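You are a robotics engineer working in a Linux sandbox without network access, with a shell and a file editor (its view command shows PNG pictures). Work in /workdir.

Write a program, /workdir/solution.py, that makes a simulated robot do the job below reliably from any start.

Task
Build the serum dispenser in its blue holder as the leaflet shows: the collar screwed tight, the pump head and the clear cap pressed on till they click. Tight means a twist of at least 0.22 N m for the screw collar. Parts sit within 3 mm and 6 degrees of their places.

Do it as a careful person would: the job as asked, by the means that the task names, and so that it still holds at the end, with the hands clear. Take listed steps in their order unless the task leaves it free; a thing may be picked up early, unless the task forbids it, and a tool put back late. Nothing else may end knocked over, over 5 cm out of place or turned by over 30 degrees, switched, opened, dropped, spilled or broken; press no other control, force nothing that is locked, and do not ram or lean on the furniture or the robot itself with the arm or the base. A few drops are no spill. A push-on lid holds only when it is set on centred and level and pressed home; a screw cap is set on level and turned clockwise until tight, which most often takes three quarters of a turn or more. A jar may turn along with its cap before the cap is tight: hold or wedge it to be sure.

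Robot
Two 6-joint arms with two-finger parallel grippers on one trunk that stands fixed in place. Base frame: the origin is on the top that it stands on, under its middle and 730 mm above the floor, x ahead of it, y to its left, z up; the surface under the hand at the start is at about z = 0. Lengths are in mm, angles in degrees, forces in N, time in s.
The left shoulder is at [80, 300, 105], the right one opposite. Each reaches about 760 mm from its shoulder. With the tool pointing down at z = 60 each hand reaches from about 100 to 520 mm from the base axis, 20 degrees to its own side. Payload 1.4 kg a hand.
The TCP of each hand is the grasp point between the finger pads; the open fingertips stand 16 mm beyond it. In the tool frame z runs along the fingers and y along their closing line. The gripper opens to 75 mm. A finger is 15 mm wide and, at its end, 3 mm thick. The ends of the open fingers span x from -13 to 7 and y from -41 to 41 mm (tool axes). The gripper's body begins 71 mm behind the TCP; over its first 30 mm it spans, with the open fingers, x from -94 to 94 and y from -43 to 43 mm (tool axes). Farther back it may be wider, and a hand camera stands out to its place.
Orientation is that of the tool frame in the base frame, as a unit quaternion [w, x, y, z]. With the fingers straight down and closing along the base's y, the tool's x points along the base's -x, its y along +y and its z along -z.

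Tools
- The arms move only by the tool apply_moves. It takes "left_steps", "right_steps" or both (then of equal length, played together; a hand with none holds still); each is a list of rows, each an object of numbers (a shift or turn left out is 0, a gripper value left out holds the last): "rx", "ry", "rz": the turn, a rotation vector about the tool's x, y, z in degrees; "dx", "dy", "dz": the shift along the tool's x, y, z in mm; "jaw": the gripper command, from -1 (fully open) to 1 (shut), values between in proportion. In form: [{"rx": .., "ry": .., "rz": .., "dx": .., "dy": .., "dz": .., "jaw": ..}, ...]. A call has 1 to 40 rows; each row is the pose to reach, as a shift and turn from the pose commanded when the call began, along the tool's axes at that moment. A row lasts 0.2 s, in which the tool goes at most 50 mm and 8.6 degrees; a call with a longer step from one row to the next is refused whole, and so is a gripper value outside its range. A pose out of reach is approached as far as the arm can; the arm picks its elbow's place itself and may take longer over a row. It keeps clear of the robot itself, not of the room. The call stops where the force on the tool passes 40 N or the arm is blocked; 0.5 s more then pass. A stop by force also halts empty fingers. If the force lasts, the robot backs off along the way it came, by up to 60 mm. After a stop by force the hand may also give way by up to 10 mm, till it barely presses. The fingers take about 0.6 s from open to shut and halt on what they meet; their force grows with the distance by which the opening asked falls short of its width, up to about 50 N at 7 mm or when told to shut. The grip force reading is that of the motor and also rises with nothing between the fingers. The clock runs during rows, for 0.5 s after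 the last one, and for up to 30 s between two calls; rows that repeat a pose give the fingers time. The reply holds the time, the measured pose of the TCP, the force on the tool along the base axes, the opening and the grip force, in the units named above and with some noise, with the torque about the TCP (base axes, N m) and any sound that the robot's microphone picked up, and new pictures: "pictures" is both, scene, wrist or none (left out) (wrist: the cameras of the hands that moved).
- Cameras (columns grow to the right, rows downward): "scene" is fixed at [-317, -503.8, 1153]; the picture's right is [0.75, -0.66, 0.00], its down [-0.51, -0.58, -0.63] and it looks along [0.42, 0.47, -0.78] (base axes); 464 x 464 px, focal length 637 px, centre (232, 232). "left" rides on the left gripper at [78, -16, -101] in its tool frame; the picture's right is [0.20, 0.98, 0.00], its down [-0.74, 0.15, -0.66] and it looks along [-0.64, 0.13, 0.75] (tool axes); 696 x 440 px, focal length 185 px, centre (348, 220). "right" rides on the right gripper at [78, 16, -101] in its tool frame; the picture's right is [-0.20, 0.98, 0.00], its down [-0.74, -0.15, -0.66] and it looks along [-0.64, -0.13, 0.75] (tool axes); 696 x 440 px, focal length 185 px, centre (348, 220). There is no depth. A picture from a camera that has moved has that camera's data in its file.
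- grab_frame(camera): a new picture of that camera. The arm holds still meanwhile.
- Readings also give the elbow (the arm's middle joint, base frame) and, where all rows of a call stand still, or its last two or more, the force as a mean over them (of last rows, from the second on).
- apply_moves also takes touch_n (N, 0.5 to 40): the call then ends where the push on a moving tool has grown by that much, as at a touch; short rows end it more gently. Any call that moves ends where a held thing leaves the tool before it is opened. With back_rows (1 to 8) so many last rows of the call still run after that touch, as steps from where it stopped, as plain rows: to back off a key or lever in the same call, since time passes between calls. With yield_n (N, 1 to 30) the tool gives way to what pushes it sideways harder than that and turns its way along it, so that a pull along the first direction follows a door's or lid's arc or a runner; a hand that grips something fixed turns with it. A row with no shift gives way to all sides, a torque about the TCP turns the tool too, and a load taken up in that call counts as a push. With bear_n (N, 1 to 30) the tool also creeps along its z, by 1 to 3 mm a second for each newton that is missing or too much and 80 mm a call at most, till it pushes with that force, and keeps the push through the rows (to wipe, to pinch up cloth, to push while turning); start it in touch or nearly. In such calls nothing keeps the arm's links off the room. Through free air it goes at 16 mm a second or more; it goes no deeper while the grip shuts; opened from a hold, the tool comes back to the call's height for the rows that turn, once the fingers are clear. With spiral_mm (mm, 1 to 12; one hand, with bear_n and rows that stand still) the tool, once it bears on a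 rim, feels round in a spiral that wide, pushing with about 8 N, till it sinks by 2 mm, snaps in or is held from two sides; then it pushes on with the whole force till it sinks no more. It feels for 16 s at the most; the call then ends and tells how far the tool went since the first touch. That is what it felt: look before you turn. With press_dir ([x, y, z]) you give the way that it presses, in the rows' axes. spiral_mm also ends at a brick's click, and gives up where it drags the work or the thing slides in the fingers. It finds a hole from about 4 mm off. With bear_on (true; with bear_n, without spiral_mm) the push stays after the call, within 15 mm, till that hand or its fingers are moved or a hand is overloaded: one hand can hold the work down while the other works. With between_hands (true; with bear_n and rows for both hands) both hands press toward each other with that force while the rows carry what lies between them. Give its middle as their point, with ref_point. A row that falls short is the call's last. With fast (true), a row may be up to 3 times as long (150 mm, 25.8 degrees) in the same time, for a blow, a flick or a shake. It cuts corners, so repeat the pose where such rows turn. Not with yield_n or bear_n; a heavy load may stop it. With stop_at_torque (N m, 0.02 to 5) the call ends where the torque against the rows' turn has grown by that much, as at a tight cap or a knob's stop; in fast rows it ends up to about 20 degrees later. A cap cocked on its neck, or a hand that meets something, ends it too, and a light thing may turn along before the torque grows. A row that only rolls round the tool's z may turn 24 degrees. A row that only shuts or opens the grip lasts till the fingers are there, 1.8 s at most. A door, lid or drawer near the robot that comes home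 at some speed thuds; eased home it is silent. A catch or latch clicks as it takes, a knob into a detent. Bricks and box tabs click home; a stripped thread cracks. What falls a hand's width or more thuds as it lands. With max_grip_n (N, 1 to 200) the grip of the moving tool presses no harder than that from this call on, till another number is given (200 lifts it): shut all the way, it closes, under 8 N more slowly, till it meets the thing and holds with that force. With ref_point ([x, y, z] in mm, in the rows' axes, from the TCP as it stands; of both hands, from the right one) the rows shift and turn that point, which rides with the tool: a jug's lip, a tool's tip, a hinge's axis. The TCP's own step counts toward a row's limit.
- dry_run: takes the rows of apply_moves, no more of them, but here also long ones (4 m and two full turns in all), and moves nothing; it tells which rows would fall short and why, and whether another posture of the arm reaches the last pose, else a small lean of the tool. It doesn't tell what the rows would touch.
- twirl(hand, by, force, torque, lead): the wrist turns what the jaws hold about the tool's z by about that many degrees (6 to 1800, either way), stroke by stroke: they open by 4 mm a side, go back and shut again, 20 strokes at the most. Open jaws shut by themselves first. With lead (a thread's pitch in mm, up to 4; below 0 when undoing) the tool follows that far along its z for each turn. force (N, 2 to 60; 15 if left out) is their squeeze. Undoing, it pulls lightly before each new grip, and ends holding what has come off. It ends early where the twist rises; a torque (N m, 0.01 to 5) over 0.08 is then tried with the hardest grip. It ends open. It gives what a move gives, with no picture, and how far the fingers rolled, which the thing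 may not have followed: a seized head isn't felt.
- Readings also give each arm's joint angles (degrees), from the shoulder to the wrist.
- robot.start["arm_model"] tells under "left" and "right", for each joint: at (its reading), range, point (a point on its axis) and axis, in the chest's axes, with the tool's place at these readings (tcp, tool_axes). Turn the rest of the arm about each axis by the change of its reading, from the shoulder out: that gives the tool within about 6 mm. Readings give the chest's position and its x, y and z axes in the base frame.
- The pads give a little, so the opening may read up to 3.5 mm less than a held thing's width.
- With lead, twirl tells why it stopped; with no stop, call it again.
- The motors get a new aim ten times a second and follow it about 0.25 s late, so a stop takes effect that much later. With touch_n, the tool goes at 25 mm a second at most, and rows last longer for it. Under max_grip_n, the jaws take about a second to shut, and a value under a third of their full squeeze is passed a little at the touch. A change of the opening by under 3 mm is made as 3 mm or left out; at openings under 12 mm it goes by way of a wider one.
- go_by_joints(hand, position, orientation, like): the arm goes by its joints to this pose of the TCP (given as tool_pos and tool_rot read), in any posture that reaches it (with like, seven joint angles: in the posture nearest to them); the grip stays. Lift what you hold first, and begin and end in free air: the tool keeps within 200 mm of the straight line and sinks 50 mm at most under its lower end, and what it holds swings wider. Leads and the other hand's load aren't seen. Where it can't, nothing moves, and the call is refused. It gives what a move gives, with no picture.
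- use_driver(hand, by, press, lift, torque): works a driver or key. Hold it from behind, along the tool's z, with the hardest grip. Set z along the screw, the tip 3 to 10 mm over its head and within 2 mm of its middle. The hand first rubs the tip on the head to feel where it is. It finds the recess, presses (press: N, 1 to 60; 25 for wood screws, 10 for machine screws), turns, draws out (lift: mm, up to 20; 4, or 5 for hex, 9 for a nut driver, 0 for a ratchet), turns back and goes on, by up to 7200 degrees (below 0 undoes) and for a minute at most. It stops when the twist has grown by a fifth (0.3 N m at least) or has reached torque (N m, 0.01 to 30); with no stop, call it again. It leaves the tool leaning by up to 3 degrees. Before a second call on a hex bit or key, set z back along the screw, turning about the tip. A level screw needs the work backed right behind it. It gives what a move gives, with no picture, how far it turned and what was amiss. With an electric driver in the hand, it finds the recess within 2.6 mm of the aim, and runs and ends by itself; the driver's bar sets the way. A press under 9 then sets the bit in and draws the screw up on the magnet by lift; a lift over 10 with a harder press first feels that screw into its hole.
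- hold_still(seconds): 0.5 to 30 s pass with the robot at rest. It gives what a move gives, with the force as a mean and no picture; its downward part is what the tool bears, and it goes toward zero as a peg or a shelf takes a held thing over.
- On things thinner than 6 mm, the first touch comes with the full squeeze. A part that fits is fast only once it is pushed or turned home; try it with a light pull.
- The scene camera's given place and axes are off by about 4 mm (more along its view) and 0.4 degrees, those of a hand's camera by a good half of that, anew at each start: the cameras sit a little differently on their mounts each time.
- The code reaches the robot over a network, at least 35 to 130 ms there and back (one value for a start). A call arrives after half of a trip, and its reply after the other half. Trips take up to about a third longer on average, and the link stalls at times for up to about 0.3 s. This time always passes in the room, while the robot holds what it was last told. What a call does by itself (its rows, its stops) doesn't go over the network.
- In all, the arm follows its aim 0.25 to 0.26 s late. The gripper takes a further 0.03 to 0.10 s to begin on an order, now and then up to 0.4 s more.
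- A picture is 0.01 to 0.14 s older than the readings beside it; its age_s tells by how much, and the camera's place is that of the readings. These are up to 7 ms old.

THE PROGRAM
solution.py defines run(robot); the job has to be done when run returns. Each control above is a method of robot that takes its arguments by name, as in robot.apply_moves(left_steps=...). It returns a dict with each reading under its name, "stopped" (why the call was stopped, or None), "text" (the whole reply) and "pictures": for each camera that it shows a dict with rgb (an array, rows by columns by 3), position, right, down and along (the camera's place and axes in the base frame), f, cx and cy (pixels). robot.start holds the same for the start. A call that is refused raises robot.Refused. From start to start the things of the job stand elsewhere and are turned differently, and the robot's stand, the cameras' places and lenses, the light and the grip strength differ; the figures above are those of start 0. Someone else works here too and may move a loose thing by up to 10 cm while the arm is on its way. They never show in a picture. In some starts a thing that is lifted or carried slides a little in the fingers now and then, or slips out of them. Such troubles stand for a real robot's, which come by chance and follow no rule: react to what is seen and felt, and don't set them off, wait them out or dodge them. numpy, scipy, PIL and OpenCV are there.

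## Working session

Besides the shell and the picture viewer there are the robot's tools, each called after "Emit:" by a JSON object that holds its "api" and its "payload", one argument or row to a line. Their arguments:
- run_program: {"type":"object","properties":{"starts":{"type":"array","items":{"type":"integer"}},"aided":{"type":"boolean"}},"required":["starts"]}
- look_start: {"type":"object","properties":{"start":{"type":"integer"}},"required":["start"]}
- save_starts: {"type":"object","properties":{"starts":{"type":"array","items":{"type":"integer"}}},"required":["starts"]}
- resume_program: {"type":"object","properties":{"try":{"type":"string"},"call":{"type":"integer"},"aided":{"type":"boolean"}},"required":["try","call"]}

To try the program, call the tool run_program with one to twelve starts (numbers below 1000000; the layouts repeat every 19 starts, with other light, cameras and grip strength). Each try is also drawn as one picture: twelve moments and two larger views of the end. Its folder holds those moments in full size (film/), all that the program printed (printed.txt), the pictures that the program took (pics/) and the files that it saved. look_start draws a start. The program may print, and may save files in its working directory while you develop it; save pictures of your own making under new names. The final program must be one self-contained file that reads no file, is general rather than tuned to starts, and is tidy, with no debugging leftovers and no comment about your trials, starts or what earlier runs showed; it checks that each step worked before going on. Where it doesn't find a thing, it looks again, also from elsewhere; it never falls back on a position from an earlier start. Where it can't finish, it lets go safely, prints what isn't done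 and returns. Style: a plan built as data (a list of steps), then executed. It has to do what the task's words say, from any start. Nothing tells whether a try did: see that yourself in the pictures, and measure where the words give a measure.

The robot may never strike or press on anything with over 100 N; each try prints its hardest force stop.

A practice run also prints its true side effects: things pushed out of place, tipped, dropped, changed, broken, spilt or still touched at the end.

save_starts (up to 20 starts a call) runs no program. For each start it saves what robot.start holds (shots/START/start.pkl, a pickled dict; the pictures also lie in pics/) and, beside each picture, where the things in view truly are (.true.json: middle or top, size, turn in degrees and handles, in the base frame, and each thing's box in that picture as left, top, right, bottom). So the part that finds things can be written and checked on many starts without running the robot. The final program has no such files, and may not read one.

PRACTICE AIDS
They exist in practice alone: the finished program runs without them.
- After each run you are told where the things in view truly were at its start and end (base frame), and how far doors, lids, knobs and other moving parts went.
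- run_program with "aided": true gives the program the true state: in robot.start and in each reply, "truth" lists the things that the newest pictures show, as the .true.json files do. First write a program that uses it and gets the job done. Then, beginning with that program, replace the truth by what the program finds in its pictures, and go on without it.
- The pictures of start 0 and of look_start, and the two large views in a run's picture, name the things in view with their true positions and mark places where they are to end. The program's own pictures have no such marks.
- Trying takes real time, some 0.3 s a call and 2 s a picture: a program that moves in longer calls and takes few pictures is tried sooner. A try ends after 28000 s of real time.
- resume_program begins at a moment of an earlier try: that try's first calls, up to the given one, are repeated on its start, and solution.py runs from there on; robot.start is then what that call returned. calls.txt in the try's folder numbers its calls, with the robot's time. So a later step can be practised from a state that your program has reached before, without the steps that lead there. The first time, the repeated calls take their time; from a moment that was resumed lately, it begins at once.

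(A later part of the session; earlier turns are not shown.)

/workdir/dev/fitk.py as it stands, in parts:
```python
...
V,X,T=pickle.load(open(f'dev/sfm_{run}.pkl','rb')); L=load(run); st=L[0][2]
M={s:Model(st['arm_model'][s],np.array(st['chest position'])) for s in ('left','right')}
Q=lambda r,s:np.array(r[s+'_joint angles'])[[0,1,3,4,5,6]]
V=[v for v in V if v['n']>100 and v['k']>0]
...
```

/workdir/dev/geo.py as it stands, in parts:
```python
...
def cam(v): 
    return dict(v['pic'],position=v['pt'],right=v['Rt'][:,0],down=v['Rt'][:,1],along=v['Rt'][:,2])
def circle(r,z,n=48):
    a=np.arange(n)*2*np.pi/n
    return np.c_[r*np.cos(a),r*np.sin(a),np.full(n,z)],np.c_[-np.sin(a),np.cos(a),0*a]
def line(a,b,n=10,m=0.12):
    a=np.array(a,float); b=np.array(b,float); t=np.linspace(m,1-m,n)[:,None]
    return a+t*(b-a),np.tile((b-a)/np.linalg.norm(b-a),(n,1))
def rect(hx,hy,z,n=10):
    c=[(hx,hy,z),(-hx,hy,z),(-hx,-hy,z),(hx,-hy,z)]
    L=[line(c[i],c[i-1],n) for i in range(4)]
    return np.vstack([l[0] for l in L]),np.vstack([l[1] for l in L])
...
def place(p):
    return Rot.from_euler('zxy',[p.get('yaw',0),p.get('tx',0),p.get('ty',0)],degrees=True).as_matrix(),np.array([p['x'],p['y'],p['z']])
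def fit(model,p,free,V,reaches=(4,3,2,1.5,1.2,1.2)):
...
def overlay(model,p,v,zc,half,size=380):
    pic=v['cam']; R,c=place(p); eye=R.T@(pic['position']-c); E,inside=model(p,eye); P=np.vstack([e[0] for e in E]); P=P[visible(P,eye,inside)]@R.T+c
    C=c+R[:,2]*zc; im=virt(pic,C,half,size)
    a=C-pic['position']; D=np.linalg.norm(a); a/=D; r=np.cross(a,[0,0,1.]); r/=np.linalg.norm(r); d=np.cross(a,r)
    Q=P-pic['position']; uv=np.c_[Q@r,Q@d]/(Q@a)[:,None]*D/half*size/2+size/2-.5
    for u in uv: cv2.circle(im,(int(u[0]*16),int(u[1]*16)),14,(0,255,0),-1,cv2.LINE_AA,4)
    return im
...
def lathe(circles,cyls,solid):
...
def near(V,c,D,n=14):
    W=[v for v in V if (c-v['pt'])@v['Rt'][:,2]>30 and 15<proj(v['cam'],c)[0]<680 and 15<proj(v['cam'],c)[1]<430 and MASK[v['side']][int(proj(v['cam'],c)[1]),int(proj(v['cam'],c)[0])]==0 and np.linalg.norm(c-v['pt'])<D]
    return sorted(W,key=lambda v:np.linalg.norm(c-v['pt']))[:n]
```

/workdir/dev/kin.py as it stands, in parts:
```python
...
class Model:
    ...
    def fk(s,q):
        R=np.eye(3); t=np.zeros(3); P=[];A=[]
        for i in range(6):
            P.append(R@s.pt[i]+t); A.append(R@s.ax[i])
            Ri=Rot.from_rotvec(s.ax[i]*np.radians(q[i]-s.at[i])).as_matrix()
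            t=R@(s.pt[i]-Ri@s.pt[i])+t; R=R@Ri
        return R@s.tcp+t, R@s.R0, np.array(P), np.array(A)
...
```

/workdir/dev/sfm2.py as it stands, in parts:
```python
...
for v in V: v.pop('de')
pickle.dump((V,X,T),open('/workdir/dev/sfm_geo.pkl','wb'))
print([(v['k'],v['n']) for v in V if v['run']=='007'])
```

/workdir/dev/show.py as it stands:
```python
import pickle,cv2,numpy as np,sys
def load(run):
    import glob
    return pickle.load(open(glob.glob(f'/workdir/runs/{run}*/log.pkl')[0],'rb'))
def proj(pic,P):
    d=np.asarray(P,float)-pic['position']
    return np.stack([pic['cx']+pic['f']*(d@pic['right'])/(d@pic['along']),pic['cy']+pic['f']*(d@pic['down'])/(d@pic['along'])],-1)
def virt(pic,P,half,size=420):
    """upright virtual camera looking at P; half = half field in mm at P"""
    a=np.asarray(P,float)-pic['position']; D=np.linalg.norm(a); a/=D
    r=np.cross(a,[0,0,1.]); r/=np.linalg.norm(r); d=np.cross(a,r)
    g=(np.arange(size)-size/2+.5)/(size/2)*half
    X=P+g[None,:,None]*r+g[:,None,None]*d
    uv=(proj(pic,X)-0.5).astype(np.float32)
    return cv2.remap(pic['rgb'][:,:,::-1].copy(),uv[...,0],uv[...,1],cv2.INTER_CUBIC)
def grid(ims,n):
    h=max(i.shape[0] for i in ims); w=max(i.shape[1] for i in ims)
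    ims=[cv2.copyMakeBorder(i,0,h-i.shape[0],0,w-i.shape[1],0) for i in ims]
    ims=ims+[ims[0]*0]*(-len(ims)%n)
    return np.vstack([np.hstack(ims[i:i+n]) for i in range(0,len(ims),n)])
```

View /workdir/dev/v.png

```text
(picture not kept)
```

```bash
cd /workdir/dev; cat > gauge.py <<'E'
from sfm import *
from kin import Model
from scipy.optimize import least_squares
V,X,T=pickle.load(open('sfm_geo.pkl','rb')); Ls={r:load(r) for r in ('005','007')}; st=Ls['005'][0][2]
M={s:Model(st['arm_model'][s],np.array(st['chest position'])) for s in ('left','right')}
Q=lambda r,s:np.array(r[s+'_joint angles'])[[0,1,3,4,5,6]]
W=[v for v in V if v['n']>80 and v['k']>0]
for v in W:
    s=v['side']; v['q']=Q(v['r'],s); p,R,P,A=M[s].fk(v['q']); v['P']=P; v['A']=A
    k=v['k']-1
    while k>0 and abs(Q(Ls[v['run']][k][2],s)-v['q'])[0]<0.35: k-=1
    v['sg']=np.sign(v['q']-Q(Ls[v['run']][k][2],s))*[1,0,0,0,0,0]
    pts=np.array([(P[1]+P[2])/2,(P[2]+P[3])/2,P[4],p-90*R[:,2]]); m=np.array([1.3,1.0,0.8,0.9]); first=[1,2,3,5]
    v['g']=np.array([sum(A[j]@np.cross(pts[i]-P[j],[0,0,-9.81*m[i]])/1000 for i in range(4) if first[i]>=j) for j in range(6)])
def pred(v,dq,mount):
    R=v['R']@Rot.from_rotvec(mount[:3],degrees=True).as_matrix(); p=v['p']+v['R']@mount[3:]
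    for j in range(5,-1,-1):
        Rj=Rot.from_rotvec(v['A'][j]*dq[j],degrees=True).as_matrix(); R=Rj@R; p=v['P'][j]+Rj@(p-v['P'][j])
    return R,p
sides=['left','right']; terms=[lambda v:1,lambda v:v['g'],lambda v:v['sg']]; n1=24
sig=np.r_[[100]*6,2,np.tile(np.r_[[.25]*3,[2.5]*3,[3]*6,[1,.5,.5,1,1,.3],[1]*6],2)]
def res(x):
    G=Rot.from_rotvec(x[:3],degrees=True).as_matrix(); out=[]
    for v in W:
        y=x[7+n1*sides.index(v['side']):][:n1]
        R,p=pred(v,sum(y[6+6*i:12+6*i]*t(v) for i,t in enumerate(terms)),y[:6])
        out.append(np.r_[Rot.from_matrix(G@v['Rt']@R.T).as_rotvec(degrees=True)*4,(1+x[6]/100)*G@v['pt']+x[3:6]-p])
    return np.r_[np.ravel(out),0.3*x/sig]
r=least_squares(res,np.zeros(55),loss='soft_l1',f_scale=0.5,max_nfev=12); x=r.x
e=r.fun[:6*len(W)].reshape(-1,6)/[4,4,4,1,1,1]
print('rms',np.sqrt((e**2).mean(0)).round(3),x[:7]); print(x[7:].reshape(-1,6))
G=Rot.from_rotvec(x[:3],degrees=True).as_matrix()
for v in V: v['Rt']=G@v['Rt']; v['pt']=(1+x[6]/100)*G@v['pt']+x[3:6]
X=(1+x[6]/100)*X@G.T+x[3:6]
pickle.dump((V,X,T),open('sfm_geo2.pkl','wb'))
E
python3 gauge.py; cat > g1.py <<'E'
from geo import *
V,X,T=pickle.load(open('sfm_geo2.pkl','rb'))
for v in V: v['cam']=cam(v)
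p=dict(x=230,y=90,z=0,yaw=0,tx=0,ty=0,px=38,py=46,ph=5,b=28,bh=38,c=23.5,i=21,ih=35,sr=4,sh=5.5,sx=30,sy=38)
W=near(V,np.array([230,90,20.]),260,20)
cv2.imwrite('v.png',grid([overlay(holder,p,v,20,70,300) for v in W[:5]],5))
E
python3 g1.py
```

```text
rms [0.13 0.1  0.1  0.88 0.57 0.41] [ 1.02  1.45  2.27 -2.08  1.34  0.18  0.25]
[[ 0.14  0.5  -0.34  0.11 -0.09  1.03]
 [-1.95  0.28  0.38  1.34  0.66  0.38]
 [ 0.    0.03  0.08  0.18  0.92 -0.1 ]
 [-0.13 -0.   -0.    0.    0.    0.  ]
 [-0.37 -0.13  0.62 -0.79  0.6  -0.37]
 [ 1.09  0.01 -0.34 -1.19 -1.69 -1.18]
 [ 0.    0.02 -0.    0.2  -0.03  0.12]
 [-0.13  0.    0.    0.    0.    0.  ]]
```

View /workdir/dev/v.png

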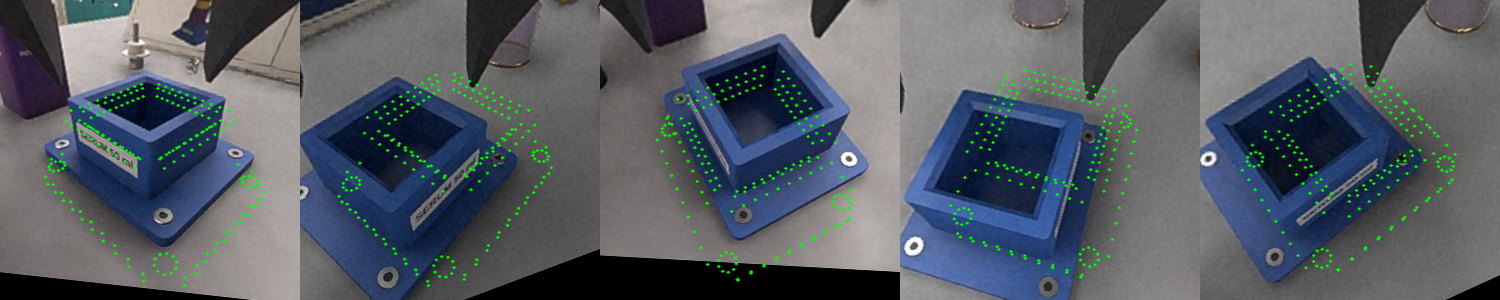

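```bash
cd /workdir/dev; cat > g1.py <<'E'
from geo import *
V,X,T=pickle.load(open('sfm_geo2.pkl','rb'))
for v in V: v['cam']=cam(v)
p=dict(x=242,y=106,z=0,yaw=0,tx=0,ty=0,px=38,py=46,ph=5,b=28,bh=38,c=23.5,i=21,ih=35,sr=4,sh=5.5,sx=30,sy=38)
W=near(V,np.array([242,106,20.]),260,20)
p=fit(holder,p,['x','y','z','yaw'],W,(10,8,6,4,3))
p=fit(holder,p,['x','y','z','yaw','px','py','b','bh','sx','sy'],W,(4,3,2))
p=fit(holder,p,list(p),W,(2,2,1.5,1.2))
cv2.imwrite('v.png',grid([overlay(holder,p,v,20,65,380) for v in W[:10]],5))
E
python3 g1.py
```

```text
{'x': 245.56, 'y': 107.6, 'z': -2.22, 'yaw': 2.06, 'tx': 0.0, 'ty': 0.0, 'px': 38.0, 'py': 46.0, 'ph': 5.0, 'b': 28.0, 'bh': 38.0, 'c': 23.5, 'i': 21.0, 'ih': 35.0, 'sr': 4.0, 'sh': 5.5, 'sx': 30.0, 'sy': 38.0} med 0.91 3358
{'x': 245.93, 'y': 107.26, 'z': -1.99, 'yaw': 1.97, 'tx': 0.0, 'ty': 0.0, 'px': 40.04, 'py': 47.57, 'ph': 5.0, 'b': 28.69, 'bh': 37.59, 'c': 23.5, 'i': 21.0, 'ih': 35.0, 'sr': 4.0, 'sh': 5.5, 'sx': 30.91, 'sy': 38.48} med 0.48 3396
{'x': 245.45, 'y': 107.31, 'z': -2.15, 'yaw': 1.95, 'tx': 0.25, 'ty': 1.09, 'px': 39.82, 'py': 47.52, 'ph': 5.47, 'b': 28.85, 'bh': 37.68, 'c': 22.95, 'i': 20.5, 'ih': 35.19, 'sr': 3.93, 'sh': 6.69, 'sx': 30.99, 'sy': 38.64} med 0.25 3359
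```

View /workdir/dev/v.png

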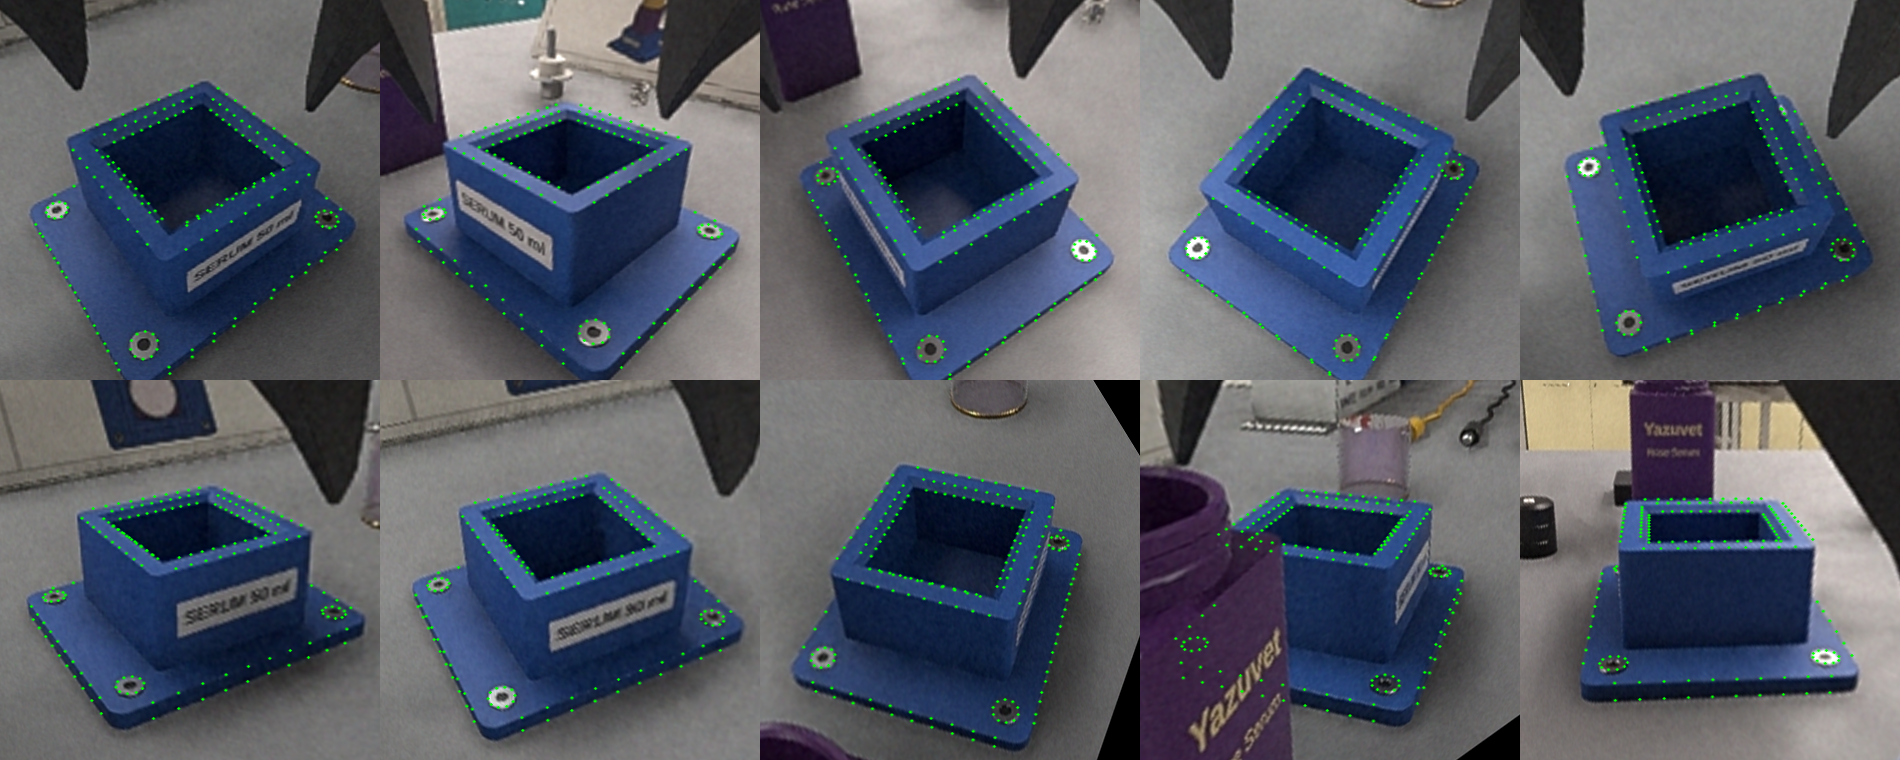

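```bash
cd /workdir/dev; cat > models.py <<'E'
from geo import *
def case(p,eye):
    h=p['h']; E=[circle(p['ro'],p['H']),circle(p['ri'],p['H']),sides(p['rn'],p['S']+1,p['H']-1,eye,4),rect(h,h,0,6),rect(h,h,p['S'],6)]
    a=np.arctan2(eye[1],eye[0]); cr=p['cr']
    C=np.array([[1,1],[-1,1],[-1,-1],[1,-1]])*(h-cr)
    for sg in (-1,1):
        d=C-eye[:2]; ang=(np.arctan2(-d[:,1],-d[:,0])-a+np.pi)%(2*np.pi)-np.pi; k=np.argmax(sg*ang); u=d[k]/np.linalg.norm(d[k]); c=C[k]+sg*cr*np.array([-u[1],u[0]])
        E.append(line((*c,0),(*c,p['S']),14))
    def inside(X):
        x,y,z=np.abs(X[...,0]),np.abs(X[...,1]),X[...,2]; r=np.hypot(x,y)
        return (r>p['ri']+.2)&((np.hypot(np.maximum(x-h+cr,0),np.maximum(y-h+cr,0))<cr-.2)&(z<p['S']-.2)|(r<p['rn']-.2)&(z<p['H']-.2))
    return E,inside
Z=dict(z=0,yaw=0,tx=0,ty=0)
OBJ={
'holder':(holder,dict(Z,x=245.45,y=107.31,yaw=1.95,px=39.82,py=47.52,ph=5.47,b=28.85,bh=37.68,c=22.95,i=20.5,ih=35.19,sr=3.93,sh=6.69,sx=31,sy=38.64),20,65),
'case':(case,dict(Z,x=242,y=213,yaw=1,h=20,H=82,S=70,ro=18,ri=16.5,rn=18.3,cr=2),41,60),
'cartridge':(lathe([('r',0),('r',88),('r','w'),('c',88),('i','iz')],[('r',0,88)],[(0,'r',0,70),('c','r',70,88),('i','r',70,'iz')]),dict(Z,x=118,y=113,r=15,w=71,c=8.7,i=7,iz=86.3),44,60),
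'insert':(lathe([('rp',0),(14.5,'f0'),(14.5,'f1'),('rb','b0'),('rc','b1'),('rs','s')],[('rp',0,'f0'),('rb','f1','b0'),('rs','b1','s')],[(0,'rp',0,'f0'),(0,14.5,'f0','f1'),(0,'rb','f1','b0'),(0,'rc','f1','b1'),(0,'rs',0,'s')]),dict(Z,x=361,y=222,rp=7,f0=13,f1=15,rb=9,b0=25,rc=7.7,b1=26.3,rs=3,s=45.3),23,34),
'spring':(lathe([('r',12),('i',12),('r',0)],[('r',0,12)],[('i','r',0,12)]),dict(Z,x=393,y=171,r=6,i=3.7),6,16),
'collar':(lathe([('r',0),('r','s'),('rt',31),('i',31)],[('r',0,'s'),('rt','s',31)],[(0,'r',0,'s'),('i','rt',0,31)]),dict(Z,x=144,y=-23,r=20.7,s=23,rt=17,i=9.5),15,34),
'head':(lathe([('r',0),('r','s'),('rt',25),('d','dz')],[('r',0,'s')],[(0,'r',0,'s'),(0,'rt',0,25)]),dict(Z,x=175,y=184,r=11,s=23.5,rt=9.5,d=2.6,dz=25.3),13,24),
'cap':(lathe([('r',0),('r','g'),('rt',42)],[('rt','g',41)],[(0,'rt',0,42)]),dict(Z,x=277,y=-43,r=20,g=2,rt=19.7),21,36),
}
E
cat > g2.py <<'E'
from models import *
V,X,T=pickle.load(open('sfm_geo2.pkl','rb'))
for v in V: v['cam']=cam(v)
ims=[]; out={}
for n,(m,p,zc,half) in OBJ.items():
    if n=='holder': out[n]=dict(p,z=-2.15,tx=.25,ty=1.09); continue
    print(n); W=near(V,np.array([p['x'],p['y'],zc]),230,12)
    p=dict(p,tx=.25,ty=1.09,z=-2.15-(p['x']-245)*0.019)
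    p=fit(m,p,['x','y','z'],W,(6,5,4,3,2))
    p=fit(m,p,[k for k in p if k not in('tx','ty','yaw')]+['yaw']*(n=='case'),W,(2,1.5,1.2))
    out[n]=p; ims+=[overlay(m,p,v,zc,half,310) for v in W[:3]]
pickle.dump(out,open('obj1.pkl','wb'))
cv2.imwrite('v.png',grid(ims,6))
E
python3 g2.py
```

```text
case
{'z': -2.61, 'yaw': 1.0, 'tx': 0.25, 'ty': 1.09, 'x': 241.38, 'y': 214.07, 'h': 20.0, 'H': 82.0, 'S': 70.0, 'ro': 18.0, 'ri': 16.5, 'rn': 18.3, 'cr': 2.0} med 0.44 817
{'z': -3.01, 'yaw': 1.62, 'tx': 0.25, 'ty': 1.09, 'x': 241.24, 'y': 213.96, 'h': 19.99, 'H': 82.33, 'S': 70.68, 'ro': 17.94, 'ri': 16.22, 'rn': 18.27, 'cr': 2.02} med 0.28 678
cartridge
{'z': -1.33, 'yaw': 0.0, 'tx': 0.25, 'ty': 1.09, 'x': 114.53, 'y': 114.61, 'r': 15.0, 'w': 71.0, 'c': 8.7, 'i': 7.0, 'iz': 86.3} med 0.53 1485
{'z': -1.28, 'yaw': 0.0, 'tx': 0.25, 'ty': 1.09, 'x': 113.49, 'y': 115.52, 'r': 15.0, 'w': 71.98, 'c': 8.58, 'i': 8.13, 'iz': 87.21} med 0.29 1582
insert
{'z': -3.78, 'yaw': 0.0, 'tx': 0.25, 'ty': 1.09, 'x': 363.94, 'y': 222.95, 'rp': 7.0, 'f0': 13.0, 'f1': 15.0, 'rb': 9.0, 'b0': 25.0, 'rc': 7.7, 'b1': 26.3, 'rs': 3.0, 's': 45.3} med 0.45 1437
{'z': -3.74, 'yaw': 0.0, 'tx': 0.25, 'ty': 1.09, 'x': 364.15, 'y': 223.11, 'rp': 6.41, 'f0': 12.91, 'f1': 15.32, 'rb': 8.86, 'b0': 25.59, 'rc': 8.05, 'b1': 26.26, 'rs': 3.0, 's': 45.26} med 0.25 1154
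spring
{'z': 10.43, 'yaw': 0.0, 'tx': 0.25, 'ty': 1.09, 'x': 372.29, 'y': 187.79, 'r': 6.0, 'i': 3.7} med 0.45 218
{'z': 9.62, 'yaw': 0.0, 'tx': 0.25, 'ty': 1.09, 'x': 372.96, 'y': 187.4, 'r': 5.81, 'i': 4.75} med 0.33 198
collar
{'z': -1.86, 'yaw': 0.0, 'tx': 0.25, 'ty': 1.09, 'x': 143.18, 'y': -18.99, 'r': 20.7, 's': 23.0, 'rt': 17.0, 'i': 9.5} med 0.62 1015
{'z': -1.86, 'yaw': 0.0, 'tx': 0.25, 'ty': 1.09, 'x': 142.97, 'y': -19.03, 'r': 20.45, 's': 22.92, 'rt': 17.13, 'i': 9.42} med 0.34 895
head
{'z': 0.64, 'yaw': 0.0, 'tx': 0.25, 'ty': 1.09, 'x': 174.16, 'y': 185.43, 'r': 11.0, 's': 23.5, 'rt': 9.5, 'd': 2.6, 'dz': 25.3} med 0.46 1132
{'z': 0.53, 'yaw': 0.0, 'tx': 0.25, 'ty': 1.09, 'x': 174.11, 'y': 185.47, 'r': 10.63, 's': 23.29, 'rt': 9.41, 'd': 2.35, 'dz': 25.43} med 0.29 928
cap
{'z': -3.88, 'yaw': 0.0, 'tx': 0.25, 'ty': 1.09, 'x': 277.7, 'y': -34.28, 'r': 20.0, 'g': 2.0, 'rt': 19.7} med 0.56 919
{'z': -3.89, 'yaw': 0.0, 'tx': 0.25, 'ty': 1.09, 'x': 277.75, 'y': -34.15, 'r': 20.22, 'g': 2.32, 'rt': 19.08} med 0.32 917
```

View /workdir/dev/v.png

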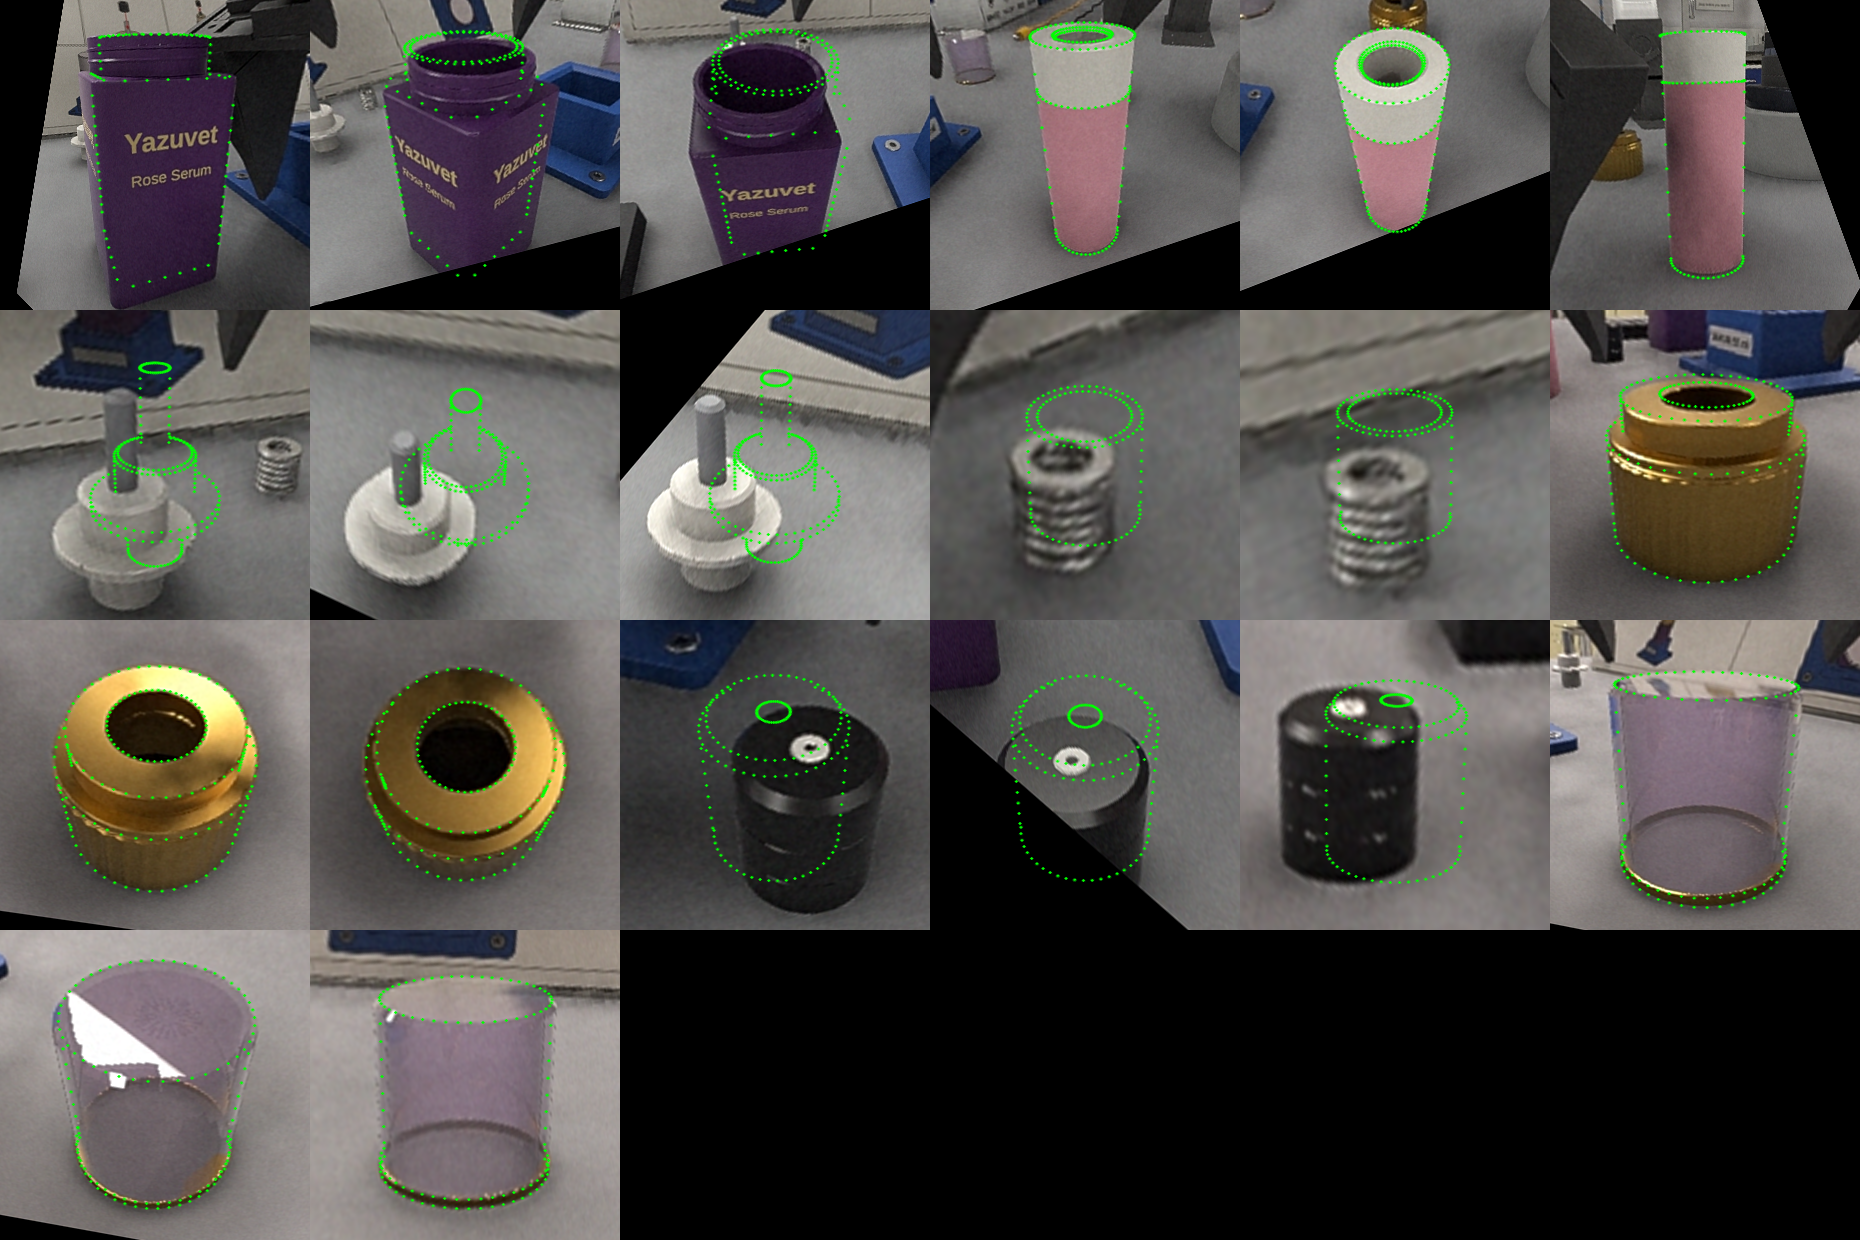

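```bash
cd /workdir/dev; cat > g3.py <<'E'
from models import *
V,X,T=pickle.load(open('sfm_geo2.pkl','rb')); O=pickle.load(open('obj1.pkl','rb'))
R,c=place(O['holder']); G=R.T
t=np.mean([np.array([OBJ[n][1]['x'],OBJ[n][1]['y'],0])-G@place(O[n])[1] for n in ('cartridge','collar','cap')],0)
for n in ('holder','cartridge','collar','cap'): print(n,G@place(O[n])[1]+t)
for v in V: v['Rt']=G@v['Rt']; v['pt']=G@v['pt']+t; v['cam']=cam(v)
X=X@G.T+t
h=G@c+t; OBJ['holder'][1].update(x=h[0],y=h[1],yaw=0)
ims=[]; out={}
for n,(m,p,zc,half) in OBJ.items():
    print(n); W=near(V,np.array([p['x'],p['y'],zc]),230,12)
    if n=='case': W=[v for v in W if v['run']=='005']
    p=fit(m,p,['x','y','z'],W,(2,2,1.5))
    p=fit(m,p,[k for k in p if k not in('tx','ty','yaw')]+['yaw']*(n in('case','holder')),W,(1.5,1.2))
    out[n]=p; ims+=[overlay(m,p,v,zc,half,310) for v in W[:3]]
pickle.dump(out,open('obj2.pkl','wb')); pickle.dump((V,X,T),open('sfm_geo3.pkl','wb'))
cv2.imwrite('v.png',grid(ims[3:6]+ims[9:15]+ims[18:21],6))
E
python3 g3.py
```

```text
holder [249.94  99.86   1.1 ]
cartridge [118.34 112.55  -0.58]
collar [143.23 -22.92  -0.01]
cap [277.43 -42.62   0.59]
holder
{'z': 0.95, 'yaw': 0.0, 'tx': 0.0, 'ty': 0.0, 'x': 249.92, 'y': 99.8, 'px': 39.82, 'py': 47.52, 'ph': 5.47, 'b': 28.85, 'bh': 37.68, 'c': 22.95, 'i': 20.5, 'ih': 35.19, 'sr': 3.93, 'sh': 6.69, 'sx': 31.0, 'sy': 38.64} med 0.28 1985
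{'z': 0.79, 'yaw': -0.04, 'tx': 0.0, 'ty': 0.0, 'x': 249.94, 'y': 99.79, 'px': 39.88, 'py': 47.41, 'ph': 5.43, 'b': 28.89, 'bh': 37.78, 'c': 22.93, 'i': 20.47, 'ih': 35.38, 'sr': 3.93, 'sh': 6.89, 'sx': 31.0, 'sy': 38.64} med 0.26 1958
case
{'z': -0.3, 'yaw': 1.0, 'tx': 0.0, 'ty': 0.0, 'x': 242.37, 'y': 212.77, 'h': 20.0, 'H': 82.0, 'S': 70.0, 'ro': 18.0, 'ri': 16.5, 'rn': 18.3, 'cr': 2.0} med 0.5 846
{'z': 1.25, 'yaw': 1.01, 'tx': 0.0, 'ty': 0.0, 'x': 242.14, 'y': 212.86, 'h': 19.85, 'H': 80.83, 'S': 70.36, 'ro': 17.59, 'ri': 16.29, 'rn': 18.11, 'cr': 3.97} med 0.2 831
cartridge
{'z': 0.47, 'yaw': 0.0, 'tx': 0.0, 'ty': 0.0, 'x': 118.14, 'y': 113.09, 'r': 15.0, 'w': 71.0, 'c': 8.7, 'i': 7.0, 'iz': 86.3} med 0.38 1311
{'z': 0.32, 'yaw': 0.0, 'tx': 0.0, 'ty': 0.0, 'x': 118.11, 'y': 113.01, 'r': 14.9, 'w': 71.19, 'c': 8.23, 'i': 7.0, 'iz': 86.63} med 0.3 1266
insert
{'z': 0.94, 'yaw': 0.0, 'tx': 0.0, 'ty': 0.0, 'x': 360.61, 'y': 221.35, 'rp': 7.0, 'f0': 13.0, 'f1': 15.0, 'rb': 9.0, 'b0': 25.0, 'rc': 7.7, 'b1': 26.3, 'rs': 3.0, 's': 45.3} med 0.41 2045
{'z': 1.92, 'yaw': 0.0, 'tx': 0.0, 'ty': 0.0, 'x': 360.57, 'y': 221.36, 'rp': 7.78, 'f0': 12.72, 'f1': 14.62, 'rb': 8.97, 'b0': 23.95, 'rc': 8.05, 'b1': 25.18, 'rs': 2.97, 's': 43.51} med 0.27 2022
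spring
{'z': -0.12, 'yaw': 0.0, 'tx': 0.0, 'ty': 0.0, 'x': 393.61, 'y': 169.62, 'r': 6.0, 'i': 3.7} med 0.33 280
{'z': 3.02, 'yaw': 0.0, 'tx': 0.0, 'ty': 0.0, 'x': 389.82, 'y': 172.05, 'r': 5.68, 'i': 3.42} med 0.15 277
collar
{'z': 0.09, 'yaw': 0.0, 'tx': 0.0, 'ty': 0.0, 'x': 143.37, 'y': -22.93, 'r': 20.7, 's': 23.0, 'rt': 17.0, 'i': 9.5} med 0.43 951
{'z': 0.04, 'yaw': 0.0, 'tx': 0.0, 'ty': 0.0, 'x': 143.25, 'y': -22.97, 'r': 20.54, 's': 23.25, 'rt': 17.1, 'i': 9.39} med 0.34 897
head
{'z': -0.0, 'yaw': 0.0, 'tx': 0.0, 'ty': 0.0, 'x': 175.12, 'y': 183.28, 'r': 11.0, 's': 23.5, 'rt': 9.5, 'd': 2.6, 'dz': 25.3} med 0.3 1238
{'z': 0.12, 'yaw': 0.0, 'tx': 0.0, 'ty': 0.0, 'x': 175.09, 'y': 183.27, 'r': 10.76, 's': 23.16, 'rt': 9.49, 'd': 2.53, 'dz': 24.99} med 0.22 1202
cap
{'z': 0.5, 'yaw': 0.0, 'tx': 0.0, 'ty': 0.0, 'x': 277.32, 'y': -42.77, 'r': 20.0, 'g': 2.0, 'rt': 19.7} med 0.47 827
{'z': 0.53, 'yaw': 0.0, 'tx': 0.0, 'ty': 0.0, 'x': 277.25, 'y': -42.69, 'r': 20.08, 'g': 2.36, 'rt': 19.35} med 0.31 817
```

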